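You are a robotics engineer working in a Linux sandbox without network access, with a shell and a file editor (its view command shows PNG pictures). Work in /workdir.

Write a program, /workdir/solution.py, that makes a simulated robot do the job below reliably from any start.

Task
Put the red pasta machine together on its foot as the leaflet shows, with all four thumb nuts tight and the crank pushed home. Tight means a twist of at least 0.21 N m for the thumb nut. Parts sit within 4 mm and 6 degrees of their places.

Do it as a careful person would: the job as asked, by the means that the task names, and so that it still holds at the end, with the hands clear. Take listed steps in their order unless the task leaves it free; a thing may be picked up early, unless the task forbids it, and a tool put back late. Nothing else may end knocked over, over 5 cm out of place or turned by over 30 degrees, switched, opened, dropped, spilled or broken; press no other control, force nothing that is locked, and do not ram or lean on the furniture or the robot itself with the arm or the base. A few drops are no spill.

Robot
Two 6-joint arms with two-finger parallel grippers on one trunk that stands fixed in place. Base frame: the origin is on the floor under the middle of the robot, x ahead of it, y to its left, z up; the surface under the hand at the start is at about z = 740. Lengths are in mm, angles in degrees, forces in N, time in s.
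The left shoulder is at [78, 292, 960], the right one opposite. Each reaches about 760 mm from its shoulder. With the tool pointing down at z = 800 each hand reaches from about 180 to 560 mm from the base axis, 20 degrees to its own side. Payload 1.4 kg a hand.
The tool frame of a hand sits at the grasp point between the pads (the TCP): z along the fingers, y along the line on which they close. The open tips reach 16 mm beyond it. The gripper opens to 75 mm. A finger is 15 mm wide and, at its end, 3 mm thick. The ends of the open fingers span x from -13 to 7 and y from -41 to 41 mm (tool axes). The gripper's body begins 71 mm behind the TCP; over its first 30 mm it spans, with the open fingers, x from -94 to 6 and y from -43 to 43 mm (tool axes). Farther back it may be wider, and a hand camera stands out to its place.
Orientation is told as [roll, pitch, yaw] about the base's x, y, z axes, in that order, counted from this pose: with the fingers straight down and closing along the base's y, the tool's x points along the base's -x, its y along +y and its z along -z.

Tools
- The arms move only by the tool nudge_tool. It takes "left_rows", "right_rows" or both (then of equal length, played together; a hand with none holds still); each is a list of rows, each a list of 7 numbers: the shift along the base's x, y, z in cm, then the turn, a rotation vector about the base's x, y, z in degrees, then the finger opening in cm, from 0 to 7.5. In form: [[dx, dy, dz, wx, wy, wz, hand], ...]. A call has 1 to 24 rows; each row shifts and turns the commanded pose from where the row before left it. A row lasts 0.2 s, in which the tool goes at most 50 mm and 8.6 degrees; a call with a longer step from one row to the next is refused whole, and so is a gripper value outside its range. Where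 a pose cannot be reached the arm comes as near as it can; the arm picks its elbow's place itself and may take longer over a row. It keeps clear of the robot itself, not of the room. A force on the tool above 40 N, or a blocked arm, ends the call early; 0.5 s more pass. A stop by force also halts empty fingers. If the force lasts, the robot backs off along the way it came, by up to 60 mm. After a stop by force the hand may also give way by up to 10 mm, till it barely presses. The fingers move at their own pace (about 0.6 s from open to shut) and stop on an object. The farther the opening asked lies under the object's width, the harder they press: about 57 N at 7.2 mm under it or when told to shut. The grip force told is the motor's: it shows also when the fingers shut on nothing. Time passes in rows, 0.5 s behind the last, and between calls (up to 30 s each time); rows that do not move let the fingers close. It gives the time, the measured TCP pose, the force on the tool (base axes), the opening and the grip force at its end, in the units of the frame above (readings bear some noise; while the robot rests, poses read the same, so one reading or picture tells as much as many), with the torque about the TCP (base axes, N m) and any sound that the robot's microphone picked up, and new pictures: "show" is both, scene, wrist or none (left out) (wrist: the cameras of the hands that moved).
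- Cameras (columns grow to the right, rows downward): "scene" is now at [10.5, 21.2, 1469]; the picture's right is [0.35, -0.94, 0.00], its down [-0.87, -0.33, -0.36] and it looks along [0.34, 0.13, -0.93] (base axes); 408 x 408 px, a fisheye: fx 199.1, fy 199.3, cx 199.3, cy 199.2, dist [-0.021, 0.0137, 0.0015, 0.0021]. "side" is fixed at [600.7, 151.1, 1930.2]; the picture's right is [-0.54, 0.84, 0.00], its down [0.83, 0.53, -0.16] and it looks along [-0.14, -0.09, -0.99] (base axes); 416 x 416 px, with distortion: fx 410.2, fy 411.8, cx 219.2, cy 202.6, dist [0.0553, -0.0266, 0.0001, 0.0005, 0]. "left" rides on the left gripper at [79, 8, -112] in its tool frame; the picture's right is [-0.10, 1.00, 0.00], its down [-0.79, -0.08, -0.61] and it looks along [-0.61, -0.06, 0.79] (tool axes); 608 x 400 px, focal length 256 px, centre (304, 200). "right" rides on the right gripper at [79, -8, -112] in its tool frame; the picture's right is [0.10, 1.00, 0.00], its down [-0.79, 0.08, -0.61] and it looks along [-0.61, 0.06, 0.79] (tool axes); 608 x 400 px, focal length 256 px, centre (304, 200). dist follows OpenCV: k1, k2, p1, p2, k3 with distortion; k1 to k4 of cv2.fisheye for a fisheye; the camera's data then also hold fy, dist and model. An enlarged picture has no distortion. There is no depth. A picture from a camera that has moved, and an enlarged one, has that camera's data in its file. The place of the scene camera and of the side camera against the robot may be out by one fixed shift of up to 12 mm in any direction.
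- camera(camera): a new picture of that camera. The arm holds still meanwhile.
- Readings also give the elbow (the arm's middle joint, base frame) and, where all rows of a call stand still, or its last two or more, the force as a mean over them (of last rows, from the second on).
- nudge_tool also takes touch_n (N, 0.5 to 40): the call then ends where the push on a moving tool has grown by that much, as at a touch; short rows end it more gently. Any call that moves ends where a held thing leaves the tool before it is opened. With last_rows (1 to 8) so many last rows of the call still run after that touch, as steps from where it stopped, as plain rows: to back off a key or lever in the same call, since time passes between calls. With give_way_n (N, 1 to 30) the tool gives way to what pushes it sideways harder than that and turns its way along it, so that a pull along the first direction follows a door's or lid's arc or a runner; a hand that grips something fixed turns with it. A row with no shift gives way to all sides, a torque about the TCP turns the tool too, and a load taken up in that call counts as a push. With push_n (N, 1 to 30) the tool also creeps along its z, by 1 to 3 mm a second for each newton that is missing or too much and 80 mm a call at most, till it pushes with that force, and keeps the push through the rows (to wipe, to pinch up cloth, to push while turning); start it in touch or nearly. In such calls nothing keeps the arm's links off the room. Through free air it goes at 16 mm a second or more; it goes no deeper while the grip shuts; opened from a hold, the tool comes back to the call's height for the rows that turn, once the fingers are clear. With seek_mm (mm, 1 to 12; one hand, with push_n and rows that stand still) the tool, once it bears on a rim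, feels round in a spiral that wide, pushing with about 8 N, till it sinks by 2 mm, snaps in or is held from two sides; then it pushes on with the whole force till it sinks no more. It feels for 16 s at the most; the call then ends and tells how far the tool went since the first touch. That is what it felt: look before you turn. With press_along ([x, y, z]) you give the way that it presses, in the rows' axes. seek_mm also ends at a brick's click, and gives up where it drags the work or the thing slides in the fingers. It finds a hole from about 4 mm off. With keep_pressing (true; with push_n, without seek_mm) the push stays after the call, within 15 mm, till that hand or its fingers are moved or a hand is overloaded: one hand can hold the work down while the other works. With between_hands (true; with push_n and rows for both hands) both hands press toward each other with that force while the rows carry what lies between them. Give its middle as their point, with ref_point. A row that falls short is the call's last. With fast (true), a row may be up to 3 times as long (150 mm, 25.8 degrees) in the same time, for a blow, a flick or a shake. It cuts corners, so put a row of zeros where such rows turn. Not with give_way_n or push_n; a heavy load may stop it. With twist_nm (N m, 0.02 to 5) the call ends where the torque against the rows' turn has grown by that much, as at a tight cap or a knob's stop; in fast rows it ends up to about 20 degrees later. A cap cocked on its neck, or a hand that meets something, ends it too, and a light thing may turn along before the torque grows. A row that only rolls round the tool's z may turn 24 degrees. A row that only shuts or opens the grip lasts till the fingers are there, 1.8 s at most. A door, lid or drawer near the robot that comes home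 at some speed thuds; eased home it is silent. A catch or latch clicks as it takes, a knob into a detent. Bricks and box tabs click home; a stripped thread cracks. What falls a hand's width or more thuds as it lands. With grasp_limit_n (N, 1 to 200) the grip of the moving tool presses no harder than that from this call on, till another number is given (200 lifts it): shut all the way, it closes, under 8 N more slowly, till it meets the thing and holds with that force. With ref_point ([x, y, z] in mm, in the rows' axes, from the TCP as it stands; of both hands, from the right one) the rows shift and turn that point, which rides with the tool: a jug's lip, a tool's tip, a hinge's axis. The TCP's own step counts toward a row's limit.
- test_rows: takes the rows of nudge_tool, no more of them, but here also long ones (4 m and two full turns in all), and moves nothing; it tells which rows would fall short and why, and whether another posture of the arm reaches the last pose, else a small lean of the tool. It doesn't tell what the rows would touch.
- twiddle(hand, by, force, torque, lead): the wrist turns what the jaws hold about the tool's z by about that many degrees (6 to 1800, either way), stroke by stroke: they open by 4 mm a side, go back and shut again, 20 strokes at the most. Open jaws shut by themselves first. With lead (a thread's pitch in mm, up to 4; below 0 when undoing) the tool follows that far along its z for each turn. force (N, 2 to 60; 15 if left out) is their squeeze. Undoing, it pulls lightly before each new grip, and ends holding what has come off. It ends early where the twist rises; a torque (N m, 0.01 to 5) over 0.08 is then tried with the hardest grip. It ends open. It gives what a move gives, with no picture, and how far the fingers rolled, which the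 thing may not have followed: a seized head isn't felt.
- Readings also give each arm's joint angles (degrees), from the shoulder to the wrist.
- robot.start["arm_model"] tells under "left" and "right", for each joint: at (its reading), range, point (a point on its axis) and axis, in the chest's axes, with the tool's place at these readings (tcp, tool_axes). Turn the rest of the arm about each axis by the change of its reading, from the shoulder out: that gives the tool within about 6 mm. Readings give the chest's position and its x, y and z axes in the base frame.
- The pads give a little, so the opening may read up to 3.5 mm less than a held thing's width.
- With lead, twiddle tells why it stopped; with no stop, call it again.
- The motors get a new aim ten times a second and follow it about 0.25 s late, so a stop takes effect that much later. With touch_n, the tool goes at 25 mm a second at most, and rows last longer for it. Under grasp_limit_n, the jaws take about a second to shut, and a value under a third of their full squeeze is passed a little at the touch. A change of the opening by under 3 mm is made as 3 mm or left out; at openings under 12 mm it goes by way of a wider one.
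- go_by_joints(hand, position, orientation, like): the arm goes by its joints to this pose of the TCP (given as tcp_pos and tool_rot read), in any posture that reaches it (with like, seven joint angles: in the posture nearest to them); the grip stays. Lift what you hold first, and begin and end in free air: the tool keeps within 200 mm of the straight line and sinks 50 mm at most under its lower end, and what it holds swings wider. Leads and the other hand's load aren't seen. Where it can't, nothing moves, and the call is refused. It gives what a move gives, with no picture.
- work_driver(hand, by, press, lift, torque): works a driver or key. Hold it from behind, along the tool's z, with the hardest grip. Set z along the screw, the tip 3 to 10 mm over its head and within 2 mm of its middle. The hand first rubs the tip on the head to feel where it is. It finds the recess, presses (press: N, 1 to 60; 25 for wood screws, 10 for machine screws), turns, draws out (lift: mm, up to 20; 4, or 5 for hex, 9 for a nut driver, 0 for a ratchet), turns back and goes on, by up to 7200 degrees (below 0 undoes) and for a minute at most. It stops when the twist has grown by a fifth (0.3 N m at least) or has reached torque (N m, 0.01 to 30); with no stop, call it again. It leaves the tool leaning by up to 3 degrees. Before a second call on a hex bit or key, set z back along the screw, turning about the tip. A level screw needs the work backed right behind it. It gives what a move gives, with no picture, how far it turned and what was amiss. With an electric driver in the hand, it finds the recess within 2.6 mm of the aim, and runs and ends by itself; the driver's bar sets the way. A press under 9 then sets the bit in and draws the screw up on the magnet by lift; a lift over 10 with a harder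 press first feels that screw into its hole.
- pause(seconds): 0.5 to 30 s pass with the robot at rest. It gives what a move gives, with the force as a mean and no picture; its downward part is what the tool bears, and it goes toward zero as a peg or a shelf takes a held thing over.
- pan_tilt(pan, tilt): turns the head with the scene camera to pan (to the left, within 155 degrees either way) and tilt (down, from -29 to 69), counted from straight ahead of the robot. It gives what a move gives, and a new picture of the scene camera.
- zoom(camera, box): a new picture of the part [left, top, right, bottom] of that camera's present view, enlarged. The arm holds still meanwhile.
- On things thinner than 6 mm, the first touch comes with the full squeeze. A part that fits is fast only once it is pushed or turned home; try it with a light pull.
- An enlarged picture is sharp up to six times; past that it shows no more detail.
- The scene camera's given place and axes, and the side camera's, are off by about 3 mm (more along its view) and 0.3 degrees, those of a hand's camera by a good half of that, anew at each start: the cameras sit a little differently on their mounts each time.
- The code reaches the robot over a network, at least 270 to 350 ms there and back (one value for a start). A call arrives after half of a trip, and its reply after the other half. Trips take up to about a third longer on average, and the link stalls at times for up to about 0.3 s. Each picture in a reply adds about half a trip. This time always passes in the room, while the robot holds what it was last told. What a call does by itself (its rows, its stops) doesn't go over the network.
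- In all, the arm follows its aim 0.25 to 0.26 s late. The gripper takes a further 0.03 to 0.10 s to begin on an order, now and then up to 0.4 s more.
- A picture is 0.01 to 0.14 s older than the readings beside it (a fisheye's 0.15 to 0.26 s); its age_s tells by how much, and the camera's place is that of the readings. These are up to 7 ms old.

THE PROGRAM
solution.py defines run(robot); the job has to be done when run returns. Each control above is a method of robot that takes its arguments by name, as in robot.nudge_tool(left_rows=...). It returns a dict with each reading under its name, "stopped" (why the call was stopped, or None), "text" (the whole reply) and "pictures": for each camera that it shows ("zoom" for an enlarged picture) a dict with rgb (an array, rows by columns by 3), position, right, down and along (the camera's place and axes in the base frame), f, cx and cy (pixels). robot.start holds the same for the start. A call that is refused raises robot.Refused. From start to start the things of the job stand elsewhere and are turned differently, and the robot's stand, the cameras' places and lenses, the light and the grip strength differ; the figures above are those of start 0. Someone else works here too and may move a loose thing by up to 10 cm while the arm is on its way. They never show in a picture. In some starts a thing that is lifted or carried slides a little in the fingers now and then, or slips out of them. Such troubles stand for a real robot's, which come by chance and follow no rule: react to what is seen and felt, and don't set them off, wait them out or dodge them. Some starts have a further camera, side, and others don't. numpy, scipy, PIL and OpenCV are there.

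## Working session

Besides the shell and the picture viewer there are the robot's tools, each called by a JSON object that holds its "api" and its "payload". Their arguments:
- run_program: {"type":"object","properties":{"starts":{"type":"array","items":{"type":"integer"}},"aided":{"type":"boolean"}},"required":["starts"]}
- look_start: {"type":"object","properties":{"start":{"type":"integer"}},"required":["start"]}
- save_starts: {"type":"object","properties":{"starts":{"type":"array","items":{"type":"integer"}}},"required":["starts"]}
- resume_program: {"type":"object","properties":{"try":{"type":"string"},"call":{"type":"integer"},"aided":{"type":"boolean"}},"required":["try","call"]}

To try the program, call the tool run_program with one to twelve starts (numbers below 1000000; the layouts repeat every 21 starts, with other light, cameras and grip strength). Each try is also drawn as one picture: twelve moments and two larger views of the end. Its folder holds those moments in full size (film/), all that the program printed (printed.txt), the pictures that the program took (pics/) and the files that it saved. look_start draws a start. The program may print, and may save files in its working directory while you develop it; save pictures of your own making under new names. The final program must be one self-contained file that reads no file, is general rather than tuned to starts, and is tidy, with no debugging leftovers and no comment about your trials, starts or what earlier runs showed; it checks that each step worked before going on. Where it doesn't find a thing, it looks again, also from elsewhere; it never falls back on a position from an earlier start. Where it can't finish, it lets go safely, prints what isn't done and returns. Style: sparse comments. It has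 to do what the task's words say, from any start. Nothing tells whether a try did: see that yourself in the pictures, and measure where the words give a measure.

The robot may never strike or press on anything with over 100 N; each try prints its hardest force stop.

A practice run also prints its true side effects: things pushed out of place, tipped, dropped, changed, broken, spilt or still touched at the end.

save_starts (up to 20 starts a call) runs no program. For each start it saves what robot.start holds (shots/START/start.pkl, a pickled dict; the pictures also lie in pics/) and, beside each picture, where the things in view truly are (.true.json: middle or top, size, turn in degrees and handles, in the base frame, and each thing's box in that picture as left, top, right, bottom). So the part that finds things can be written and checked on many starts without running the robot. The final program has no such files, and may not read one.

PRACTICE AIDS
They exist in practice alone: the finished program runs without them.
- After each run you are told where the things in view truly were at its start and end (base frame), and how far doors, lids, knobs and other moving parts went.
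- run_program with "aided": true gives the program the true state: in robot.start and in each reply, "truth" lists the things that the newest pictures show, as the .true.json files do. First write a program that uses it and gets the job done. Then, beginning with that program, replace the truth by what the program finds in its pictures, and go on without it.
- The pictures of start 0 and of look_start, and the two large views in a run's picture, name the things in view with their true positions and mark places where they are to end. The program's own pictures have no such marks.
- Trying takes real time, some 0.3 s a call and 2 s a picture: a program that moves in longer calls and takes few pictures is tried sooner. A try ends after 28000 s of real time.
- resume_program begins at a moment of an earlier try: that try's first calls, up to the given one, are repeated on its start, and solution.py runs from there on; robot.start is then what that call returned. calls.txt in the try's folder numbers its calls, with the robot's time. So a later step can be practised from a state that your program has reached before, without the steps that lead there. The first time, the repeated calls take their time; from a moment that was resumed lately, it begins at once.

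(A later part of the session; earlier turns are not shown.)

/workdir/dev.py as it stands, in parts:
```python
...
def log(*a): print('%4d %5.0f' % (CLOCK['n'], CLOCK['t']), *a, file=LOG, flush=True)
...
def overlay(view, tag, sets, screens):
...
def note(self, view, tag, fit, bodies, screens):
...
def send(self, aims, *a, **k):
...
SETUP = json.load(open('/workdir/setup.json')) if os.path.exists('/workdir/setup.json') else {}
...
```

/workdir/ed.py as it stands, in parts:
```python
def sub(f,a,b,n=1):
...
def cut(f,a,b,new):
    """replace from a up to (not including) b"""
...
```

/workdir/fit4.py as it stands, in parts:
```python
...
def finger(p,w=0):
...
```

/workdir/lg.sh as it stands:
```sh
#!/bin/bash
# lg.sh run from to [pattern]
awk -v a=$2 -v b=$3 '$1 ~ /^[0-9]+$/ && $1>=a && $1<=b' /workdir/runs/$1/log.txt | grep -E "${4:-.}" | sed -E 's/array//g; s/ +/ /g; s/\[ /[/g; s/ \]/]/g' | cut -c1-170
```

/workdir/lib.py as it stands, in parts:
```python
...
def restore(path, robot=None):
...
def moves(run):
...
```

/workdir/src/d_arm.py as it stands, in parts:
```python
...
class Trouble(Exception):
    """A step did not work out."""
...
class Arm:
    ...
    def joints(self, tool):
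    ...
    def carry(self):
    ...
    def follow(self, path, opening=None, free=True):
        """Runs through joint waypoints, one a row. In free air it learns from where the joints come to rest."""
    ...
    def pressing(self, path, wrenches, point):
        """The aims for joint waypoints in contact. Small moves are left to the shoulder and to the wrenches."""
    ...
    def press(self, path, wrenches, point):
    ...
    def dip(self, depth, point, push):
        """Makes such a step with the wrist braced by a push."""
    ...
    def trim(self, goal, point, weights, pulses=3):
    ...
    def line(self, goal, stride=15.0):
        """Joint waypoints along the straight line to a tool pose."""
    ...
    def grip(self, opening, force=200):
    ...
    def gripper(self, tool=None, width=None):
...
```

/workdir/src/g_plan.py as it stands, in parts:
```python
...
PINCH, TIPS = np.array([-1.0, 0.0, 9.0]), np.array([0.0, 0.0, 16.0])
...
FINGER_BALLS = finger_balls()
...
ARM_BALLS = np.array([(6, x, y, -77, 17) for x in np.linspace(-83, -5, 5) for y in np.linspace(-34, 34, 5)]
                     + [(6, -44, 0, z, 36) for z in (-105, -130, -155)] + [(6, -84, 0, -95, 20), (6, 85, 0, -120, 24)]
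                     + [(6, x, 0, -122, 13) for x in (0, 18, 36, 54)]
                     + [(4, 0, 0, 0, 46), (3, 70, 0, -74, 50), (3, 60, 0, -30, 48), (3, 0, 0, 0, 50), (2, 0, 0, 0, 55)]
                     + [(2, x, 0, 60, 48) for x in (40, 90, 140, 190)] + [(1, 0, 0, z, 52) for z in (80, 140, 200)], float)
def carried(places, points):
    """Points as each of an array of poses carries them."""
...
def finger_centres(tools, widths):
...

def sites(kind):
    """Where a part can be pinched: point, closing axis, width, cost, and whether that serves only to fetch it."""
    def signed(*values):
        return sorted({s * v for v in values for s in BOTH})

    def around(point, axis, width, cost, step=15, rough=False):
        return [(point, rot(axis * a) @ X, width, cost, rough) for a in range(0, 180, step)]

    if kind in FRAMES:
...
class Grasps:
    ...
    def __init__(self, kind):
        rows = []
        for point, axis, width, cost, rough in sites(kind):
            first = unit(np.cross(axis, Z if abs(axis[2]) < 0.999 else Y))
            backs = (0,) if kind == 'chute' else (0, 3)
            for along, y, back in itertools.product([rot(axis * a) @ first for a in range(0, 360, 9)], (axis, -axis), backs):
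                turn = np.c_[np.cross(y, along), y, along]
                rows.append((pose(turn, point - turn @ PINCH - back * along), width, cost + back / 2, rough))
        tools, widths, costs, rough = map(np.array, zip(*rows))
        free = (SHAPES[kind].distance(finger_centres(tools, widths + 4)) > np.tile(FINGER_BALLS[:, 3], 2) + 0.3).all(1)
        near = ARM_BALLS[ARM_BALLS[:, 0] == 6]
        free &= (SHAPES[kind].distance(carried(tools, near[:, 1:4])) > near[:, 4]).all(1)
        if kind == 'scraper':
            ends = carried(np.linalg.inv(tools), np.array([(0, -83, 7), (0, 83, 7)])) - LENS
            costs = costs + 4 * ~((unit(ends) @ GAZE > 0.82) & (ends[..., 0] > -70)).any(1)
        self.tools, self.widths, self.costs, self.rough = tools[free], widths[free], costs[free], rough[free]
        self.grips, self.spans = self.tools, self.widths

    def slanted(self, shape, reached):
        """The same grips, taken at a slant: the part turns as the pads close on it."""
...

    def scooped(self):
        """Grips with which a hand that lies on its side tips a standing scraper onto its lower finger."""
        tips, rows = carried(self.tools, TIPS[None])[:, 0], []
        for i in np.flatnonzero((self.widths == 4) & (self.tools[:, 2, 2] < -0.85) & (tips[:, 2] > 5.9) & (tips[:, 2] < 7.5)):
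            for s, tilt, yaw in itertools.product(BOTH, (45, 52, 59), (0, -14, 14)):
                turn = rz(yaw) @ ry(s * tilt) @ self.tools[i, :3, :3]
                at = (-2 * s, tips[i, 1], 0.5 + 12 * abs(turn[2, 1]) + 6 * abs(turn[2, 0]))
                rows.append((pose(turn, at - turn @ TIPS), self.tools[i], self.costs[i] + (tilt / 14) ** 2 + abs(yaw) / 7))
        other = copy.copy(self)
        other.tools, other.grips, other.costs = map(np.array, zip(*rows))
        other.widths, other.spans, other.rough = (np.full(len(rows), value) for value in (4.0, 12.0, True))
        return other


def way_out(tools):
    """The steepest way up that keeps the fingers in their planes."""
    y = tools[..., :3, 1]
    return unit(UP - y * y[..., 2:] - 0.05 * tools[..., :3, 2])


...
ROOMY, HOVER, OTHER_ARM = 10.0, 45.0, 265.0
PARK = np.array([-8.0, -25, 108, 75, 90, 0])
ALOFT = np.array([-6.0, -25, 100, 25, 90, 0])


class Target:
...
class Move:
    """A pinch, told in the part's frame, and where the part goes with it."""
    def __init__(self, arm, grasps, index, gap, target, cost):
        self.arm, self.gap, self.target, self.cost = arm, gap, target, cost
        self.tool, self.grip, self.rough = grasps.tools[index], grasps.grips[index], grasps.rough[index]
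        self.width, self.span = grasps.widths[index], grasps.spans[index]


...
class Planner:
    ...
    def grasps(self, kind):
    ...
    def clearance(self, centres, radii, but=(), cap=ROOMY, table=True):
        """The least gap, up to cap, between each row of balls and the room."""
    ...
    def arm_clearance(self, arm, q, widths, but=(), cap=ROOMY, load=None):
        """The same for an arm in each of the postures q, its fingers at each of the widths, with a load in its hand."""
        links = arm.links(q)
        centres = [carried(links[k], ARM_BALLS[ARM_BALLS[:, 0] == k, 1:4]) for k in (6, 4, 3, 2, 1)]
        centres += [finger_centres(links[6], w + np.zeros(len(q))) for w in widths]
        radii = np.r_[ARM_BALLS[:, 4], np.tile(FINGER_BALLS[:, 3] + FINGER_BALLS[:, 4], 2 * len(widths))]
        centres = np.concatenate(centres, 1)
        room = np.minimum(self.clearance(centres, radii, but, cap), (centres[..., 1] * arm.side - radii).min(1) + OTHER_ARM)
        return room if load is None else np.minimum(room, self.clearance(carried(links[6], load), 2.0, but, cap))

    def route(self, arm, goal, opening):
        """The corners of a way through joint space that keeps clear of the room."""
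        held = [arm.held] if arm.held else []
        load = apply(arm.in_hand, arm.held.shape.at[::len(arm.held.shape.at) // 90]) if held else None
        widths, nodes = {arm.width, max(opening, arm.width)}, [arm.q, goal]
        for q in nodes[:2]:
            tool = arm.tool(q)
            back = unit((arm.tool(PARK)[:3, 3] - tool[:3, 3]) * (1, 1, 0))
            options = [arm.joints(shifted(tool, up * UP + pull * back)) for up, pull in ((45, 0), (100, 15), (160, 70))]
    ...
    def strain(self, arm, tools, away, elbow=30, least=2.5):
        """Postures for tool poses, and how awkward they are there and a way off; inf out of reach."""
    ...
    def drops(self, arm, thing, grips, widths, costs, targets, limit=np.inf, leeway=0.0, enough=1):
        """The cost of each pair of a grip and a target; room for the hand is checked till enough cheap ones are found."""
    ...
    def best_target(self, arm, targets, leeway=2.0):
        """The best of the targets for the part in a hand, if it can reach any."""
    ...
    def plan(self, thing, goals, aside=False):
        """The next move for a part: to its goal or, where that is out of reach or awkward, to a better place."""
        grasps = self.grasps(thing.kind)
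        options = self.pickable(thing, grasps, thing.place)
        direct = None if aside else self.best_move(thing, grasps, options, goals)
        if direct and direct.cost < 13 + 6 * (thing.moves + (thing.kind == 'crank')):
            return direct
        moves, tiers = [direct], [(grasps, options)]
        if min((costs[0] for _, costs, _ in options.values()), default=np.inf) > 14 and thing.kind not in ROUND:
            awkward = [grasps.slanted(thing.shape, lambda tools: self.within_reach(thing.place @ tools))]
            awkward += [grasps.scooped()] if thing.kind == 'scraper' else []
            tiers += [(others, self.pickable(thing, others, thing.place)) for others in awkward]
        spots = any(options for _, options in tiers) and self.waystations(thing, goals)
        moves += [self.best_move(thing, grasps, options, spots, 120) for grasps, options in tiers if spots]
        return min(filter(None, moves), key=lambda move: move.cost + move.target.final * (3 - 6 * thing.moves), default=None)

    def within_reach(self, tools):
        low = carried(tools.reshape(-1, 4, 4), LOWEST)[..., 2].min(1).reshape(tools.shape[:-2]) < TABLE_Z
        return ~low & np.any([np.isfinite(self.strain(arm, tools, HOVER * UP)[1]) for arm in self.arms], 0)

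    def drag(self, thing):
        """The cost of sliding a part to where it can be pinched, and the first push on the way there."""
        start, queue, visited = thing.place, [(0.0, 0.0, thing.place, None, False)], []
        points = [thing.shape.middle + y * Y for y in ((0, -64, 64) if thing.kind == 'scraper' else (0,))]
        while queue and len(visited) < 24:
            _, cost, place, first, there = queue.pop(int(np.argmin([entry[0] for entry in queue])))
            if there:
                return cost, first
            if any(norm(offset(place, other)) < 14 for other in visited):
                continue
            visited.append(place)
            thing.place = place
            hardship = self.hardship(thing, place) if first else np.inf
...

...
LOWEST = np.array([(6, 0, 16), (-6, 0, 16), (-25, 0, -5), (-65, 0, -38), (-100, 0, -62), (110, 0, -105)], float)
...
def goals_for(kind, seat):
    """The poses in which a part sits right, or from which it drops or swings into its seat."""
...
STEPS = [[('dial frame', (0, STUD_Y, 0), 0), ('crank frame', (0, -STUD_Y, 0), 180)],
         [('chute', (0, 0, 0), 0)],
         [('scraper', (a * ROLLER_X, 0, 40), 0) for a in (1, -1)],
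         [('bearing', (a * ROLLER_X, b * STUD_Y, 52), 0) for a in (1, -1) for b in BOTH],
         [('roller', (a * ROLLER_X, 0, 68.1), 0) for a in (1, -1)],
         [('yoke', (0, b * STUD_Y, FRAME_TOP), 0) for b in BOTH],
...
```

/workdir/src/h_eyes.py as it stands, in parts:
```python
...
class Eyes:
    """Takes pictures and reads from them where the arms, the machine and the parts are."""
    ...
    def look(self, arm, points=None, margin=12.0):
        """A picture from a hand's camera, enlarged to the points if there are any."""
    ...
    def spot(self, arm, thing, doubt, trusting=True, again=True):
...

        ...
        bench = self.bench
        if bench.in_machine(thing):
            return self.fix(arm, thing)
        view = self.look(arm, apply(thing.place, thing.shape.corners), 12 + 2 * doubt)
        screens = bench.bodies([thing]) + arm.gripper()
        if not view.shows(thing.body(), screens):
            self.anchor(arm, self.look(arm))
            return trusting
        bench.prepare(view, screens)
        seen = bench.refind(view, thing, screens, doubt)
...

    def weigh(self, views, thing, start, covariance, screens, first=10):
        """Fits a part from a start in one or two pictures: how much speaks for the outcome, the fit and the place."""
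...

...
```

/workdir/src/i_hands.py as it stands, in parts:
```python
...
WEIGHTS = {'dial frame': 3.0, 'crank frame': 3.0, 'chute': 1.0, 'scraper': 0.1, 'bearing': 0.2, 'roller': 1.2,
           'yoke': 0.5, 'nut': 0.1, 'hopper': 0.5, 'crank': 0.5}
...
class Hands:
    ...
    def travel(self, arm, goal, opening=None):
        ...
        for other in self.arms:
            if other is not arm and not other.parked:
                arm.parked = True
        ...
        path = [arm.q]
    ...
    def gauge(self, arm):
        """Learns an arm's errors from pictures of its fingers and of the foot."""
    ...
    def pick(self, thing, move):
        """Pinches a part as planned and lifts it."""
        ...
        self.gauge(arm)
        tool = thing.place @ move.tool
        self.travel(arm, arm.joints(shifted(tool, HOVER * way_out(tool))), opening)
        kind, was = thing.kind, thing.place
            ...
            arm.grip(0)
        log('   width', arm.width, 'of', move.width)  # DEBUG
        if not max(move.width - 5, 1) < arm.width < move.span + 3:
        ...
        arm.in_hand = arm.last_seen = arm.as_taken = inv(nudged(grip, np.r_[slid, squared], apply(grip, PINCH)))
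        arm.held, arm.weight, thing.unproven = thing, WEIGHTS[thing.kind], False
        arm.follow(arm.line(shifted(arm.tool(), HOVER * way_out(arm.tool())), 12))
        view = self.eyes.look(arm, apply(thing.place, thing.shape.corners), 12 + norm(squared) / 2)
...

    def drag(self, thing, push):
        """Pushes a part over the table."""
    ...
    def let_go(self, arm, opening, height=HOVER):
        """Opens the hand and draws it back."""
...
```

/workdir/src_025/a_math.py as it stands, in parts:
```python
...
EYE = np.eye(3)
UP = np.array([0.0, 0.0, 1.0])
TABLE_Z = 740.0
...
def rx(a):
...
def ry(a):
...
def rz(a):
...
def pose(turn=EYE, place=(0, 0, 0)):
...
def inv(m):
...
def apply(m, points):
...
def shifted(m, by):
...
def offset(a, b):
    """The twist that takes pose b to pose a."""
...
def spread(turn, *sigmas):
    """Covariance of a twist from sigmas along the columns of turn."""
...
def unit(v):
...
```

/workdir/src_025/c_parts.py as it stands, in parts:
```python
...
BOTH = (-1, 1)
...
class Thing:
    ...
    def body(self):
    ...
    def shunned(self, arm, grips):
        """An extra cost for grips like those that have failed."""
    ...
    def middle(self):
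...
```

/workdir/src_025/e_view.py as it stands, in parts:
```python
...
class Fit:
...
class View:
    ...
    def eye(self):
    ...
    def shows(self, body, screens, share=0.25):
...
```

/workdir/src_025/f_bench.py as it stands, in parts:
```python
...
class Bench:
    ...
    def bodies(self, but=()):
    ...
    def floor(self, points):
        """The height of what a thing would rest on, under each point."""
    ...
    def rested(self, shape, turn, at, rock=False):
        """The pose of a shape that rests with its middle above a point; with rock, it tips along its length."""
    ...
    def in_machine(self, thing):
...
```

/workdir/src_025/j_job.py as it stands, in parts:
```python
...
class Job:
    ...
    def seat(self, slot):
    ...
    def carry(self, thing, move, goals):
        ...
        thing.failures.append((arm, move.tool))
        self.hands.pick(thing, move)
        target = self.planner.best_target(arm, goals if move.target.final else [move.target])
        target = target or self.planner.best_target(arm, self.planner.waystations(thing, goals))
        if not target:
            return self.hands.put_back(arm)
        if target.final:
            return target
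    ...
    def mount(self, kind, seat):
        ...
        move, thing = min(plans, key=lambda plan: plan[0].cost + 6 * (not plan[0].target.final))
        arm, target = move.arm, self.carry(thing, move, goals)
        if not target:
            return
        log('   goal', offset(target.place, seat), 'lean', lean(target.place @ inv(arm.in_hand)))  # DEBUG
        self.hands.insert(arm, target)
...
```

```bash
cd /workdir; ./lg.sh 026_start30 18 104 'travel|pulse|at [0-9]' | cut -c1-150; python - <<'E'
from lib import *
for run,ns in (('026_start30',range(22,30)),('026_start30',range(96,103)),('026_start39',range(42,50))):
    for m in moves(run):
        if m['n'] in ns:
            a=np.array(m['aims']); print(m['n'],'q0',m['q0'][1:4].round(2),'maxaim',a[:,1].max().round(2),a[np.argmax(a[:,1]),2:4].round(2),'q',m['q'][1:4].round(2),m['force'],m['torque'])
    print()
E
```

```text
 18 42 travel right 20 rows; miss [0.02 -0.21 0.25 0.07 -0.11 -0.25] [-1.58 -0.02 -0.09] bias [0.01 -0.18 -0.18 -0.17 0.14 -0.02]
 20 47 travel right 17 rows; miss [0.02 0.28 -0.29 -0.05 0.27 0.06] [0.97 -0.5 -1.11] bias [0.01 -0.25 -0.11 -0.16 0.07 -0.04]
 23 50 at 14 miss in tool [-0.4 -1.62 1.08 -0.12 0.32 -0.19]
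 25 54 pulse [0. 0.61 0. 0. 0.27 -0.21] got [-0.01 0.32 -0.23 -0.07 0.16 -0.32]
 26 55 pulse [0. 0.4 0. 0.29 0. 0.23] got [-0.05 0.89 -1.9 1.31 -0.06 0.15]
 26 55 at 2 miss in tool [-0.16 3.71 -3.64 -0.3 0.14 0.06]
 34 78 travel right 31 rows; miss [-0.1 0.48 0.04 -0.19 -0.25 -0.23] [-0.58 -0.52 -4.56] bias [0.02 -0.14 -0.5 0.14 0.15 0.07]
 37 81 at 14 miss in tool [2.82 -0.11 0.3 0.26 -0.05 -0.07]
 39 85 pulse [0. 0.44 0. 0. -0.4 -0.37] got [0.02 0.02 -0.01 -0.02 -0.06 -0.17]
 40 87 pulse [0. 0.42 0. 0. -0.24 -0.12] got [-0.04 0.03 -0.05 0.04 -0.13 -0.09]
 40 87 at 2 miss in tool [-1.81 -2.36 -3.13 0.03 -0.19 -0.29]
 46 101 travel right 3 rows; miss [-0.01 0.1 -0.27 0.23 0.18 -0.07] [0.33 -0.6 0.18] bias [0.04 -0.18 -0.47 0.15 0.02 0.06]
 49 104 at 14 miss in tool [-0.67 1.43 0.11 0.45 -0.43 -0.3]
 51 108 pulse [0. 0.38 0. 0. 0.39 0.26] got [0.04 -0. 0.02 -0.06 0.16 0.25]
 52 109 pulse [0. 0.36 0. 0. 0.39 0.14] got [0.07 0.08 -0.19 0.07 0.11 0.36]
 52 109 at 2 miss in tool [-3.78 -1.98 -1.99 0.3 -0.17 0.19]
 59 124 travel right 17 rows; miss [0.02 -0.19 0.19 -0.37 -0.1 0.] [-0.22 0.46 1.09] bias [-0. -0.32 -0.17 0.03 -0.01 0.03]
 69 139 travel right 17 rows; miss [-0.04 -2.25 -0.53 0.3 -1.53 0.99] [5.99 4.83 25.15] bias [0.01 -0.02 -0.04 -0.04 0.29 -0.21]
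 73 144 pulse [0.64 -0.62 0. 0.32 0.57 0.94] got [0.42 -0.36 -0.04 0.28 1.06 0.7]
 74 146 pulse [0. 0. 0. -0.27 -1.28 0.] got [-0.13 0.01 0.02 -0.17 -0.51 -0.06]
 74 146 at 14 miss in tool [4.01 1.21 0.4 1.27 0.31 -0.17]
 76 149 pulse [0. 0.51 0. -0.24 -1.06 -0.16] got [-0.1 0.05 -0.07 0.04 -0.28 -0.3]
 77 151 pulse [0. 0.5 0. -0.21 -1.11 0.] got [-0.02 0.03 0.05 -0.16 -1.1 0.11]
 77 151 at 2 miss in tool [-0.68 -2.86 -3.35 0.47 -1.03 -0.06]
 84 165 travel right 17 rows; miss [-0.14 -0.75 0.26 -0.44 -0.1 0.02] [-2.89 -0.24 4.07] bias [0.04 -0.23 -0.11 0.61 0.28 -0.06]
 94 180 travel right 17 rows; miss [0.01 0.63 -0.41 1.35 0.35 -0.16] [-4.57 -1.5 -6.18] bias [0.04 -0.39 -0.01 0.31 0.19 -0.02]
 98 185 pulse [0. 0. 0. -1.01 -0.94 0.25] got [-0.09 0.02 -0.03 -0.95 -0.99 0.26]
 98 185 at 14 miss in tool [1.16 -0.26 -0.41 0.07 -1.18 0.09]
 100 188 pulse [0.64 0. 0. 0. 1.69 0.49] got [0.22 -0.03 -0.03 -0.02 0.92 0.24]
 101 190 pulse [0.51 0. 0. 0.27 1.02 0.] got [0.31 -0.09 -0.05 0.16 1.01 -0.03]
 101 190 at 0 miss in tool [-0.06 -1.81 -2. 0.85 1.51 -0.12]
22 q0 [67.35 44.17 52.89] maxaim 76.86 [34.19 55.51] q [74.5  36.18 53.77] [-3.6 -0.3 -0.3] [ 0.02 -0.03  0.03]
24 q0 [74.5  36.18 53.77] maxaim 80.65 [28.98 57.18] q [77.86 30.4  55.73] [-6.5 -1.2 -0.4] [ 0.02 -0.05  0.03]
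25 q0 [77.86 30.4  55.73] maxaim 80.66 [30.09 55.7 ] q [78.18 30.17 55.67] [-5.1 -0.7  0.7] [-0.01 -0.03  0.01]
26 q0 [78.18 30.17 55.67] maxaim 80.99 [29.86 57.37] q [79.07 28.27 56.98] [-3.9 -0.5  0. ] [ 0.   -0.06 -0.01]
27 q0 [79.07 28.27 56.98] maxaim 78.94 [30.69 54.17] q [78.77 28.99 56.31] [-1.2  0.2  1.8] [ 0.03  0.04 -0.03]
28 q0 [78.77 28.99 56.31] maxaim 81.65 [28.79 56.49] q [78.7  29.13 56.25] [-0.9 -1.1  2.6] [-0.02  0.09  0.01]
29 q0 [78.7  29.13 56.25] maxaim 81.58 [28.93 56.43] q [78.22 30.1  55.68] [4.8 1.  4.5] [0.02 0.14 0.  ]

96 q0 [63.63 54.29 36.67] maxaim 69.29 [51.67 31.77] q [67.53 52.67 33.35] [ 1.3  0.3 -0.5] [ 0.02 -0.01  0.01]
98 q0 [67.53 52.67 33.35] maxaim 67.15 [52.61 31.02] q [67.55 52.64 32.4 ] [ 0.6  0.5 -0.1] [ 0.   -0.02  0.03]
99 q0 [67.55 52.64 32.4 ] maxaim 72.03 [49.05 34.47] q [69.99 50.1  32.9 ] [-3.6  0.4  0. ] [ 0.02 -0.03  0.03]
100 q0 [69.99 50.1  32.9 ] maxaim 69.67 [50.01 33.07] q [69.96 50.07 32.88] [-1.7 -0.6  1. ] [ 0.04 -0.05  0.05]
101 q0 [69.96 50.07 32.88] maxaim 69.64 [49.97 34.7 ] q [69.87 50.02 33.04] [-1.4  0.2  1.5] [ 0.01 -0.02  0.02]
102 q0 [69.87 50.02 33.04] maxaim 69.55 [49.92 33.22] q [69.88 49.89 33.  ] [-1.4  0.1 -0.6] [ 0.02 -0.09 -0.01]

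42 q0 [ 68.97  69.89 -20.78] maxaim 80.08 [ 54.66 -14.44] q [ 77.9   55.97 -15.8 ] [-2.2 -1.6  0.3] [0.02 0.   0.07]
44 q0 [ 77.9   55.97 -15.8 ] maxaim 77.73 [ 55.81 -17.45] q [ 77.92  55.86 -15.82] [-3.2 -0.3  1. ] [ 0.   -0.03  0.04]
45 q0 [ 77.92  55.86 -15.82] maxaim 84.94 [45.38 -9.48] q [ 82.89  45.98 -11.62] [ 0.5  0.6 -0.1] [-0.02 -0.01  0.01]
46 q0 [ 82.89  45.98 -11.62] maxaim 82.66 [45.98 -8.49] q [ 82.86  46.   -11.57] [-1.1  0.8 -0.4] [-0.02 -0.06  0.01]
47 q0 [ 82.86  46.   -11.57] maxaim 82.64 [46.  -7.6] q [ 82.78  46.1  -11.51] [-2.4 -1.1  0.2] [ 0.   -0.04  0.  ]
48 q0 [ 82.78  46.1  -11.51] maxaim 85.74 [ 46.25 -10.66] q [ 82.87  46.09 -11.67] [-5.8 -1.   1.5] [-0.02 -0.01  0.01]
49 q0 [ 82.87  46.09 -11.67] maxaim 85.79 [ 46.25 -10.82] q [ 82.98  45.91 -11.68] [-1.1  0.2  1.2] [0.   0.   0.03]
```

```bash
cd /workdir && export OMP_NUM_THREADS=1 OPENBLAS_NUM_THREADS=1; grep -n "== scraper" runs/025_start42/log.txt | cut -c1-60; cat runs/025_start42/cks.txt | head -14 | tr '\n' ';'; cat ed.py; sed -n 1,200p dev.py | head -120
```

```text
253: 229   515 == scraper right from [ 473.01 -105.52  755.5
270: 246   553 == scraper left from [331.98  53.47 747.39] t
309: 276   610 == scraper right from [ 623.55 -375.9   747.4
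11 10.5;22 64.1;43 122.2;64 175.4;74 198.5;85 225.5;103 263.6;113 284.6;150 355.5;179 416.1;191 442.7;229 515.4;246 552.7;276 610.4;def sub(f,a,b,n=1):
    f='/workdir/'+(f if '/' in f or '.' in f else [x for x in __import__('glob').glob('src/%s*.py'%f,root_dir='/workdir')][0])
    s=open(f).read(); assert a in s,(f,a); open(f,'w').write(s.replace(a,b,n))
def cut(f,a,b,new):
    """replace from a up to (not including) b"""
    f='/workdir/'+(f if '/' in f or '.' in f else [x for x in __import__('glob').glob('src/%s*.py'%f,root_dir='/workdir')][0])
    s=open(f).read(); i=s.index(a); j=s.index(b,i+1) if b else len(s); open(f,'w').write(s[:i]+new+s[j:])


# ---- development harness (not part of the final program)
import os, pickle, time, traceback, json
np.set_printoptions(precision=2, suppress=True, linewidth=220)
LOG = open('log.txt', 'w')
CLOCK = {'t': 0.0, 'n': 0, 'pic': 0}
def log(*a): print('%4d %5.0f' % (CLOCK['n'], CLOCK['t']), *a, file=LOG, flush=True)
def lean(T): return round(angle(T[:3, 2], -UP))
class Done(Exception): pass
class Counted:
    def __init__(self, robot): self._r, self.start, self.Refused = robot, robot.start, robot.Refused
    def __getattr__(self, name):
        def call(**k):
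            cpu = time.process_time() - CLOCK.get('cpu', time.process_time()); CLOCK['sum'] = CLOCK.get('sum', 0) + cpu
            if cpu > 1.5: log('      cpu %.1f' % cpu)
            try: r = getattr(self._r, name)(**k)
            except self.Refused as e: log('REFUSED', name, e); raise
            finally: CLOCK['cpu'] = time.process_time()
            if CLOCK['t'] - CLOCK.setdefault('t0', CLOCK['t']) > SETUP.get('secs', 1e9): raise Done()
            CLOCK['n'] += 1; CLOCK['t'] = r.get('time_s', CLOCK['t'])
            odd = [l for l in r['text'].split('\n') if l.split(':')[0] not in KEYS and 'joints allow' not in l and 'mean force' not in l and 'truth' not in l and 'stops so far' not in l] if name != 'zoom' else []
            if r.get('stopped') or (odd and name not in ('pan_tilt',)): log('  TEXT', r.get('stopped'), odd)
            if r.get('truth'):
                CLOCK['truth'] = r['truth']['things'] if isinstance(r['truth'], dict) else r['truth']
                with open('truth.pk', 'ab') as f: pickle.dump((CLOCK['n'], CLOCK['truth']), f)
            return r
        return call
KEYS = {h + '_' + k for h in SIDES for k in ('tcp_pos', 'tool_rot', 'contact_force', 'wrist_torque', 'gripper_width', 'grip_force', 'joint angles', 'elbow')} | {'time_s', 'chest position', 'chest axes', 'head pan, tilt', ''}
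def overlay(view, tag, sets, screens):
    os.makedirs('n', exist_ok=True); im = view.rgb[:, :, ::-1].copy()
    for bodies, col in sets:
        for p in view.edges(bodies, screens)[1]: cv2.circle(im, tuple((p * 8).astype(int)), 6, col, -1, cv2.LINE_AA, 3)
    CLOCK['pic'] += 1; cv2.putText(im, '%d %s' % (CLOCK['n'], tag), (3, 14), 0, 0.5, (0, 255, 255), 1); cv2.imwrite('n/%04d_%s.jpg' % (CLOCK['n'], tag), im)
def dump(view, tag, **k):
    os.makedirs('n', exist_ok=True)
    save('n/%04d_%s.pk' % (CLOCK['n'], tag), dict(jpg=cv2.imencode('.png', view.rgb)[1] if False else None, f=view.f, centre=view.centre, place=view.place, **k))
def note(self, view, tag, fit, bodies, screens):
    log('    ', tag, fit.twist, 'q %.2f n %d' % (fit.quality, fit.count))
    overlay(view, tag, [([(s, fit.motion @ p) for s, p in bodies], (255, 255, 0))], screens)
    dump(view, tag, bodies=bodies, screens=screens, motion=fit.motion)
def note_sighting(self, view, thing, seen, screens):
    log('     spot', [(offset(s.place, thing.place), 'agree %.2f q %.2f shown %.2f' % (s.agreement, s.quality, s.shown)) for s in seen[:1]])
    overlay(view, 'spot', [([(thing.shape, s.place)], (255, 255, 0)) for s in seen[:1]] or [([thing.body()], (0, 0, 255))], screens)
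    dump(view, 'spot', bodies=[thing.body()], screens=screens, motion=seen[0].place @ inv(thing.place) if seen else np.eye(4))
Eyes.note, Eyes.note_sighting = note, note_sighting
_send = Arm.send
def send(self, aims, *a, **k):
    q0 = self.q
    try: return _send(self, aims, *a, **k)
    finally:
        import inspect; fr = inspect.currentframe().f_back
        with open('moves.pk', 'ab') as f: pickle.dump(dict(n=CLOCK['n'], side=self.side, q0=q0, aims=np.array(aims), q=self.q, by=fr.f_code.co_name, free=fr.f_locals.get('free'), held=self.held.kind if self.held else None, in_hand=self.in_hand, force=self.force, error=self.error, torque=getattr(self, 'torque', None)), f)
Arm.send = send
def named():
    d = {('shape', k): v for k, v in SHAPES.items()}; d.update({('finger', k): v for k, v in FINGERS.items()}); d['rail', 0] = RAIL
    d.update({('class', k): v for k, v in globals().items() if isinstance(v, type) and v.__module__ == Job.__module__}); return d
def save(path, what):
    ids = {id(v): k for k, v in named().items()}
    class P(pickle.Pickler):
        def persistent_id(s, o): return ('robot', 0) if isinstance(o, Counted) else ('none', 0) if isinstance(o, Sighting) else ('dict', 0) if isinstance(o, dict) and any(isinstance(v, Grasps) for v in o.values()) else ids.get(id(o))
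    with open(path, 'wb') as f: P(f).dump(what)
def restore(path, robot=None):
    d = named(); d['robot', 0] = robot; d['none', 0] = None; d['dict', 0] = {}
    class U(pickle.Unpickler):
        def persistent_load(s, k): return d[k]
    return U(open(path, 'rb')).load()
def checkpoint(self):
    save('ck_%04d.pk' % CLOCK['n'], self); log('CHECKPOINT', len(self.to_do)); print(CLOCK['n'], CLOCK['t'], file=open('cks.txt', 'a'))
    if len(self.to_do) <= SETUP.get('until', -1): raise Done()
Job.checkpoint = checkpoint
START = int(os.getcwd().split('start')[-1].split('_')[0])
def slots(*kinds): return [s for step in STEPS for s in step if s[0] in kinds]
SETUP = json.load(open('/workdir/setup.json')) if os.path.exists('/workdir/setup.json') else {}
def run(robot):
    robot = Counted(robot); t0 = time.time()
    try:
        if robot.start['time_s'] > 0:
            import glob
            found = [l.split() + [f] for f in sorted(glob.glob('/workdir/runs/*_start%d/cks.txt' % START)) for l in open(f)]
            n, t, f = min(found[::-1], key=lambda c: abs(float(c[1]) - robot.start['time_s']))
            CLOCK['n'] = int(n); CLOCK['t'] = robot.start['time_s']; log('from', f, n, t)
            job = restore(f.replace('cks.txt', 'ck_%04d.pk' % int(n)), robot); job.__dict__.setdefault('placed', None); job.__dict__.setdefault('unfound', []); job.bench.__dict__.setdefault('phantoms', []); [a.__dict__.setdefault('adrift', False) for a in job.arms]; job.troubles = 0
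            job.eyes.arms = job.arms
            if not hasattr(job.eyes, 'whole'): job.eyes.whole = robot.pan_tilt(pan=0, tilt=55)['pictures']['scene']
            for t in job.bench.things: t.__dict__.setdefault('upset', False); t.__dict__.setdefault('evidence', np.zeros((2, 2)))
            for a in job.arms: log('resumed', a.name, solve(a.side, a.read_tool(robot.start)) - a.q)
        else:
            job = Job(robot); job.begin()
        (globals()[SETUP['call_fn']] if SETUP.get('call_fn') else Job.work)(job)
        job.finish(); log('FINISHED')
    except Done: log('DONE')
    except Exception: log(traceback.format_exc()); print(traceback.format_exc().split('\n')[-2][:100])
    try: job.checkpoint()
    except Exception: pass
    print('left', len(job.to_do), 'calls', CLOCK['n'], 'sim', round(CLOCK['t']), 'real', round(time.time() - t0), 'cpu', round(CLOCK.get('sum', 0)))
def true_of(name, near):
    ts = [t for t in CLOCK.get('truth') or [] if name in t['name']] if isinstance(CLOCK.get('truth'), list) else []
    t = min(ts, key=lambda t: norm(np.array(t['centre']) - near), default=None)
    return t and {k: t[k] for k in ('centre', 'yaw', 'tilt') if k in t}
```

```bash
cd /workdir && export OMP_NUM_THREADS=1 OPENBLAS_NUM_THREADS=1; cat > t_flat.py <<'E'
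from lib import *
import time
J=restore('runs/025_start42/ck_0276.pk');J=J if isinstance(J,Job) else J['job']
b,P=J.bench,J.planner
t=[t for t in b.things if t.kind=='scraper' and not t.fitted][0]
for slot in (J.to_do[0],):
  goals=goals_for('scraper',J.seat(slot));print(slot)
  for x,y,yaw in ((400,-120,0),(400,-120,90),(400,-120,180),(400,-120,270),(623,-376,30)):
    t.place=b.rested(t.shape,rz(yaw)@ry(90),np.array([x,y,0.]));t.failures=[];t.moves=0;t0=time.time()
    m=P.plan(t,goals)
    if m:
        T=m.target.place@m.grip
        print(x,y,yaw,m.arm.name,'cost %.1f'%m.cost,m.target.final,'pinch',apply(m.grip,PINCH),'z at goal',T[:3,2],'y',T[:3,1],'x',T[:3,0],m.arm.joints(T),'%.0fs'%(time.time()-t0))
    else: print(x,y,yaw,None)
g=P.grasps('scraper');among=np.flatnonzero((g.widths==15))
for slot in [s for st in STEPS for s in st if s[0]=='scraper']:
  goals=goals_for('scraper',J.seat(slot))
  for arm in J.arms:
    c=P.drops(arm,t,g.tools[among],g.widths[among],g.costs[among],goals,np.inf,0,1000)
    k=np.argsort(c.ravel())[:4];print(slot,arm.name,np.isfinite(c).sum())
    for i in k:
        if np.isfinite(c.ravel()[i]):
            T=goals[i%2].place@g.tools[among[i//2]];print('   %.1f'%c.ravel()[i],g.rough[among[i//2]],apply(T,PINCH),T[:3,2],T[:3,0],arm.joints(T))
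E
python t_flat.py 2>&1 | tail -40
```

```text
('scraper', (-13.5, 0, 40), 0)
400 -120 0 None
400 -120 90 None
400 -120 180 None
400 -120 270 None
623 -376 30 right cost 43.2 False pinch [-5.96 64.47  7.5 ] z at goal [-0.08  0.14 -0.99] y [ 0.87  0.5  -0.  ] x [-0.49  0.86  0.16] [-29.63  45.58  97.25  43.72  85.07  31.42] 2s
('scraper', (13.5, 0, 40), 0) left 0
('scraper', (13.5, 0, 40), 0) right 0
('scraper', (-13.5, 0, 40), 0) left 0
('scraper', (-13.5, 0, 40), 0) right 160
   22.1 True [499.23 166.63 835.5 ] [0.99 0.16 0.  ] [-0.16  0.99  0.  ] [ 54.78  71.78  88.08 -71.08 135.55  91.28]
   22.1 True [499.23 166.63 835.5 ] [0.99 0.16 0.  ] [-0.16  0.99  0.  ] [ 54.78  71.78  88.08 -71.08 135.55  91.28]
   22.2 True [493.23 166.64 835.5 ] [0.99 0.16 0.  ] [-0.16  0.99  0.  ] [ 55.36  71.36  89.26 -71.85 136.14  91.28]
   22.2 True [493.23 166.64 835.5 ] [0.99 0.16 0.  ] [-0.16  0.99  0.  ] [ 55.36  71.36  89.26 -71.85 136.14  91.28]
```

```bash
cd /workdir && export OMP_NUM_THREADS=1 OPENBLAS_NUM_THREADS=1; cp -r src src_026; cat > e.py <<'E'
from ed import *
# --- scoop
cut('g','    def scooped(self):','\n\ndef way_out','''    def scooped(self):
        """Grips with which a hand that lies on its side tips a standing scraper onto its lower finger."""
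        tips, rows = carried(self.tools, TIPS[None])[:, 0], []
        for i in np.flatnonzero((self.widths == 4) & (self.tools[:, 2, 2] < -0.999) & (np.abs(tips[:, 2] - 5) < 0.1)):
            for s, tilt, yaw in itertools.product(BOTH, (30, 38, 46, 52, 55, 58, 61), (0, -11, 11)):
                turn = rz(yaw) @ ry(s * tilt) @ self.tools[i, :3, :3]
                lower = (-5 * s * np.sign(turn[0, 2] * s), tips[i, 1], 0.5 + 2.8 * abs(turn[2, 1]))
                tool = pose(turn, lower + 5 * np.sign(turn[2, 1]) * turn[:, 1] - turn @ TIPS)
                rows.append((tool, self.tools[i], self.costs[i] + 6 + (tilt / 20) ** 2 + abs(yaw) / 7))
        other = copy.copy(self)
        other.tools, other.grips, other.costs = map(np.array, zip(*rows))
        other.widths, other.spans, other.rough, other.scooping = *(np.full(len(rows), value) for value in (4, 4, True)), True
        return other
''')
sub('g','lower = (-5 * s * np.sign(turn[0, 2] * s), tips','lower = (-5 * np.sign(turn[0, 2]), tips')
sub('g','        self.grips, self.spans = self.tools, self.widths\n','        self.grips, self.spans, self.scooping = self.tools, self.widths, False\n')
sub('g','        self.width, self.span = grasps.widths[index], grasps.spans[index]\n','        self.width, self.span, self.scooping = grasps.widths[index], grasps.spans[index], grasps.scooping\n')
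cut('g','            awkward = [grasps.slanted(','            tiers += ','''            standing = thing.kind == 'scraper' and thing.place[2, 2] > 0.9
            awkward = [grasps.slanted(thing.shape, lambda tools: self.within_reach(thing.place @ tools, 0.3 if standing else 1))]
            awkward += [grasps.scooped()] if standing else []
''')
cut('g','    def within_reach(','    def drag(','''    def within_reach(self, tools, most_tilt):
        low = carried(tools.reshape(-1, 4, 4), LOWEST)[..., 2].min(1).reshape(tools.shape[:-2]) < TABLE_Z
        reached = np.any([np.isfinite(self.strain(arm, tools, HOVER * UP)[1]) for arm in self.arms], 0)
        return reached & ~low & (np.abs(tools[..., 2, 1]) <= most_tilt)

    def handover(self, giver, taker):
        """The posture in which one hand best holds out a scraper, and how the other takes it by its faces."""
        thing, grasps = giver.held, self.grasps('scraper')
        apart = np.abs(carried(grasps.tools, PINCH[None])[:, 0, 1] - apply(inv(giver.in_hand), PINCH)[1])
        among = np.flatnonzero((grasps.widths == 4) & (grasps.tools[:, 2, 2] < -0.85) & (apart > 35))
        turns = itertools.product(range(0, 360, 15), (-20, 0, 20), (-55, -45, -35, 35, 45, 55))
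        places = np.array([pose(rz(yaw) @ rx(pitch) @ ry(roll), MEETING) for yaw, pitch, roll in turns])
        postures, costs = self.strain(giver, places @ inv(giver.in_hand), HOVER * UP, 45, 10)
        q, more = self.strain(taker, places[:, None] @ grasps.tools[among], HOVER * UP, 45, 10)
        costs, best = costs[:, None] + more + grasps.costs[among] + thing.shunned(taker, grasps.tools[among]), (np.inf,)
        for i in np.argsort(costs.min(1))[:20]:
            j = np.argsort(costs[i])[:min(np.isfinite(costs[i]).sum(), 40)]
            if len(j) and self.arm_clearance(giver, postures[i][None], [33], [thing], 20)[0] > 15:
                room = np.minimum(gaps_between(arm_balls(taker, q[i, j], [22]), arm_balls(giver, postures[i][None], [33])),
                                  self.arm_clearance(taker, q[i, j], [22], [thing], 20))
                total = costs[i, j] + np.where(room > 6, 80 / room.clip(6), np.inf)
                best = min(best, (total.min(), postures[i], among[j[np.argmin(total)]]), key=lambda b: b[0])
        if np.isinf(best[0]):
            raise Trouble('the scraper cannot be handed over')
        return best[1], Move(taker, grasps, best[2], 9, None, best[0])

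''')
sub('g','def sites(kind):','''def arm_balls(arm, q, widths):
    """Centres and radii of balls that fill an arm in each of the postures q, its fingers at each of the widths."""
    links = arm.links(q)
    centres = [carried(links[k], ARM_BALLS[ARM_BALLS[:, 0] == k, 1:4]) for k in (6, 4, 3, 2, 1)]
    centres += [finger_centres(links[6], w + np.zeros(len(q))) for w in widths]
    return np.concatenate(centres, 1), np.r_[ARM_BALLS[:, 4], np.tile(FINGER_BALLS[:, 3] + FINGER_BALLS[:, 4], 2 * len(widths))]


def gaps_between(moving, still):
    return np.array([(cdist(centres, still[0][0]) - moving[1][:, None] - still[1]).min() for centres in moving[0]])


def sites(kind):''')
cut('g','        links = arm.links(q)\n        centres = [carried(links[k], ARM_BALLS[ARM_BALLS[:, 0] == k, 1:4]) for k in (6, 4, 3, 2, 1)]\n        centres += [finger_centres(links[6], w + np.zeros(len(q))) for w in widths]\n        radii','    def route(','''        centres, radii = arm_balls(arm, q, widths)
        room = np.minimum(self.clearance(centres, radii, but, cap), (centres[..., 1] * arm.side - radii).min(1) + OTHER_ARM)
        for other in self.arms:
            if other is not arm and other.held and not other.parked:
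                room = np.minimum(room, gaps_between((centres, radii), arm_balls(other, other.q[None], [other.width])))
        return room if load is None else np.minimum(room, self.clearance(carried(arm.tool(q), load), 2.0, but, cap))

''')
sub('g','ALOFT = np.array([-6.0, -25, 100, 25, 90, 0])\n','ALOFT = np.array([-6.0, -25, 100, 25, 90, 0])\nMEETING = np.array([380.0, 0, 960])\n')
# --- hands
sub('i','            if other is not arm and not other.parked:','            if other is not arm and not other.parked and not other.held:')
cut('i','        tool = thing.place @ move.tool\n        lowest =',"        log('   width', arm.width, 'of'",'''        if move.scooping:
            self.scoop(arm, thing.place @ move.tool)
        else:
            self.pinch(arm, thing, move, opening)
''')
sub('i','''        arm.held, arm.weight, thing.unproven = thing, WEIGHTS[thing.kind], False
''','''        for giver in self.arms:
            if giver.held:
                self.let_go(giver, giver.width + 18)
        arm.held, arm.weight, thing.unproven = thing, WEIGHTS[thing.kind], False
''')
sub('i','    def drag(self, thing, push):','''    def pinch(self, arm, thing, move, opening):
        """Lowers the open fingers round a part and shuts them, unless they have come to rest on top of it."""
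        tool = thing.place @ move.tool
        lowest = np.vstack([apply(tool, LOWEST), finger_centres(tool[None], np.array([opening]))[0]])
        grazing = (lowest[:, 2] - self.bench.floor(lowest)).min() < 3
        for height, tolerance in ((14, (4, 0.4 * move.gap, 5, 3, 4, 3)), (2 * grazing, (1.8, 0.4 * move.gap, 1.5, 3, 4, 3))):
            goal = shifted(tool, height * way_out(tool))
            if height < 14:
                arm.follow(arm.line(goal, 8), free=not grazing)
            arm.trim(goal, apply(goal, PINCH), np.kron(np.eye(2), goal[:3, :3].T) / np.c_[list(tolerance)], 2)
            log('   at', height, 'miss in tool', np.kron(np.eye(2), goal[:3, :3].T) @ offset(arm.tool(), goal))  # DEBUG
        if grazing:
            arm.press(arm.line(shifted(tool, -1.5 * UP))[-1:] * 2, [np.zeros(6)] * 2, PINCH)
            log('   grazed at', offset(arm.tool(), tool))  # DEBUG
        thin = np.ptp(apply(thing.place, thing.shape.corners)[:, 2]) < 7
        for dips in range(3):
            above = (apply(arm.tool(), PINCH) - apply(tool, PINCH))[2]
            if above > (-1 if thin else 3) and dips < 2:
                arm.dip(above + 2 * thin, PINCH, 0.5)
                log('   dipped from', above, 'to', offset(arm.tool(), tool))  # DEBUG
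        if above < (4.5 if thing.kind == 'scraper' and not grazing else 7.5):
            arm.grip(0)

    def scoop(self, arm, tool):
        """Slides the lower finger over the table up to a standing scraper, and keeps it down while the jaws shut."""
        up, ahead = tool[:3, 1] * np.sign(tool[2, 1]), unit(tool[:3, 2] * (1, 1, 0))
        goal, down = shifted(tool, 8 * up + 1.5 * ahead), np.r_[-UP, 0, 0, 0]
        start = shifted(goal, 7 * UP - 11 * ahead)
        arm.follow(arm.line(start, 8), 26, free=False)
        arm.trim(start, apply(start, TIPS), np.diag([0.5, 0.5, 0.2, 0.2, 0.2, 0.2]), 2)
        for _ in range(2):
            arm.dip(max((arm.tool() - goal)[2, 3], 0) + 3, TIPS, 0.5)
            log('   landed at', offset(arm.tool(), goal))  # DEBUG
        self.eyes.note_look(arm)  # DEBUG
        for _ in range(3):
            if (goal - arm.tool())[:3, 3] @ ahead > 1.5:
                path = arm.line(shifted(goal, (min((arm.tool() - goal)[2, 3], 3) - 2) * UP), 2)
                arm.press(path, [1.2 * down] * len(path), TIPS)
                log('   slid to', offset(arm.tool(), goal), arm.force)  # DEBUG
        self.eyes.note_look(arm)  # DEBUG
        openings = np.array([26, 26, 22, 22, 18, 18, 14, 14, 0, 0, 0])
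        path = arm.joints(np.array([shifted(arm.tool(), (max(width, 10) - 30) / 2 * up) for width in openings]))
        arm.send(arm.pressing(path, [2 * down] * len(path), TIPS), openings, grasp_limit_n=200)
        arm.grip(0)
        log('   shut at', offset(arm.tool(), tool), arm.force)  # DEBUG
        self.eyes.note_look(arm)  # DEBUG

    def hand_over(self, giver):
        """A scraper that lay flat is held by its edges, so the other hand takes it by its faces."""
        thing, taker = giver.held, next(arm for arm in self.arms if arm is not giver)
        if taker not in self.gauged:
            self.travel(giver, PARK)
            self.gauge(taker)
            self.travel(taker, PARK)
        posture, move = self.planner.handover(giver, taker)
        log('== hand over', giver.name, posture, 'cost %.1f' % move.cost, apply(move.tool, PINCH), move.tool[:3, 2])  # DEBUG
        self.travel(giver, posture)
        self.pick(thing, move)
        return taker

    def drag(self, thing, push):''')
# --- eyes
sub('h','''        screens = bench.bodies([thing]) + arm.gripper()
        if not view.shows(thing.body(), screens):''','''        screens = bench.bodies([thing]) + arm.gripper()
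        for giver in self.arms:
            if giver.held is thing:
                return self.spot_held(view, thing, screens + giver.gripper(), doubt)
        if not view.shows(thing.body(), screens):''')
sub('h','    def weigh(self, views','''    def spot_held(self, view, thing, screens, doubt):
        shifts = itertools.product(np.linspace(-2, 2, doubt) * doubt, repeat=2)
        starts = [thing.place] + [shifted(thing.place, view.place[:3, :2] @ shift) for shift in shifts]
        _, fit, place = max((self.weigh([view], thing, start, spread(EYE, *[doubt] * 3, 2, 2, 2), screens, 14) for start in starts),
                            key=lambda r: r[0])
        self.note(view, 'held', Fit(place @ inv(thing.place), thing.middle(), 0, fit.quality, fit.count), [thing.body()], screens)  # DEBUG
        thing.place = place if fit.quality > 0.5 else thing.place
        return fit.quality > 0.5

    def weigh(self, views''')
sub('h','        if bench.in_machine(thing):\n            return self.fix','        if bench.in_machine(thing) and not any(giver.held for giver in self.arms):\n            return self.fix')
# --- job
sub('j','''        self.hands.pick(thing, move)
        target = self.planner.best_target(arm, goals if move.target.final else [move.target])
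''','''        self.hands.pick(thing, move)
        targets = goals if move.target.final else [move.target]
        if thing.kind == 'scraper' and move.width > 4:
            arm, targets = self.hands.hand_over(arm), []
        target = self.planner.best_target(arm, targets)
''')
sub('j','        arm, target = move.arm, self.carry(thing, move, goals)\n        if not target:\n            return\n','        target = self.carry(thing, move, goals)\n        if not target:\n            return\n        arm = move.arm\n')
sub('j','        target = self.carry(thing, move, goals)\n        if not target:\n            return\n        arm = move.arm\n','        arm, target = move.arm, self.carry(thing, move, goals)\n        if not target:\n            return\n')
sub('dev.py','Eyes.note, Eyes.note_sighting = note, note_sighting','''Eyes.note, Eyes.note_sighting = note, note_sighting
def note_look(self, arm):
    if SETUP.get('looks'):
        overlay(self.look(arm, apply(arm.tool(), [(0, -20, 16), (0, 20, 16), (-30, 0, 30)]), 12), 'look', [([t.body() for t in self.bench.things if t.kind == 'scraper'], (255, 255, 0))], arm.gripper())
Eyes.note_look = note_look''')
E
python e.py; sed -n 1,16p src/a_math.py; grep -n "def in_machine" -A6 src/f_bench.py; grep -n "RESTS\b" src/[a-f]*.py | head; grep -n "def shunned" -A8 src/*.py
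```

```text
"""Puts the red pasta machine together as the leaflet shows (mm, degrees, N)."""
import collections
import copy
import itertools

import cv2
import numpy as np
from scipy.sparse.csgraph import dijkstra
from scipy.spatial import ConvexHull
from scipy.spatial.transform import Rotation

cv2.setNumThreads(1)
norm = np.linalg.norm
EYE = np.eye(3)
UP = np.array([0.0, 0.0, 1.0])
TABLE_Z = 740.0
130:    def in_machine(self, thing):
131-        return thing.middle()[2] > TABLE_Z + 35 and (np.abs(apply(inv(self.foot.place), thing.middle())[:2]) < (88, 108)).all()
132-
133-    def search(self, view, kind, turns, pixel, reach, screens, sway=0.0, tries=3):
134-        """The best sightings of a part in one of these turns, near a pixel."""
135-        shape = SHAPES[kind]
136-        height = apply(self.rested(shape, turns[0], UP), shape.middle)[2]
src/f_bench.py:13:FRAME_RESTS = [EYE, rx(90), rx(-70), rx(180), ry(90)]
src/f_bench.py:14:RESTS = {'dial frame': FRAME_RESTS, 'crank frame': FRAME_RESTS, 'chute': [EYE, ry(90), ry(206)],
src/f_bench.py:21:    return max(RESTS[thing.kind], key=lambda rest: rest[2] @ thing.place[2, :3])
src/f_bench.py:181:                sightings = [s for kind in kinds for rest in RESTS[kind][:None if fallen else 1]
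src/c_parts.py:114:    def shunned(self, arm, grips):
src/c_parts.py-115-        """An extra cost for grips like those that have failed."""
src/c_parts.py-116-        return sum(4.0 * (hand is arm) * (norm(grips[:, :3, 3] - grip[:3, 3], axis=1) < 10)
src/c_parts.py-117-                   * (grips[:, :3, 2] @ grip[:3, 2] > 0.96) for hand, grip in self.failures)
src/c_parts.py-118-
src/c_parts.py-119-    def middle(self):
src/c_parts.py-120-        return apply(self.place, self.shape.middle)
```

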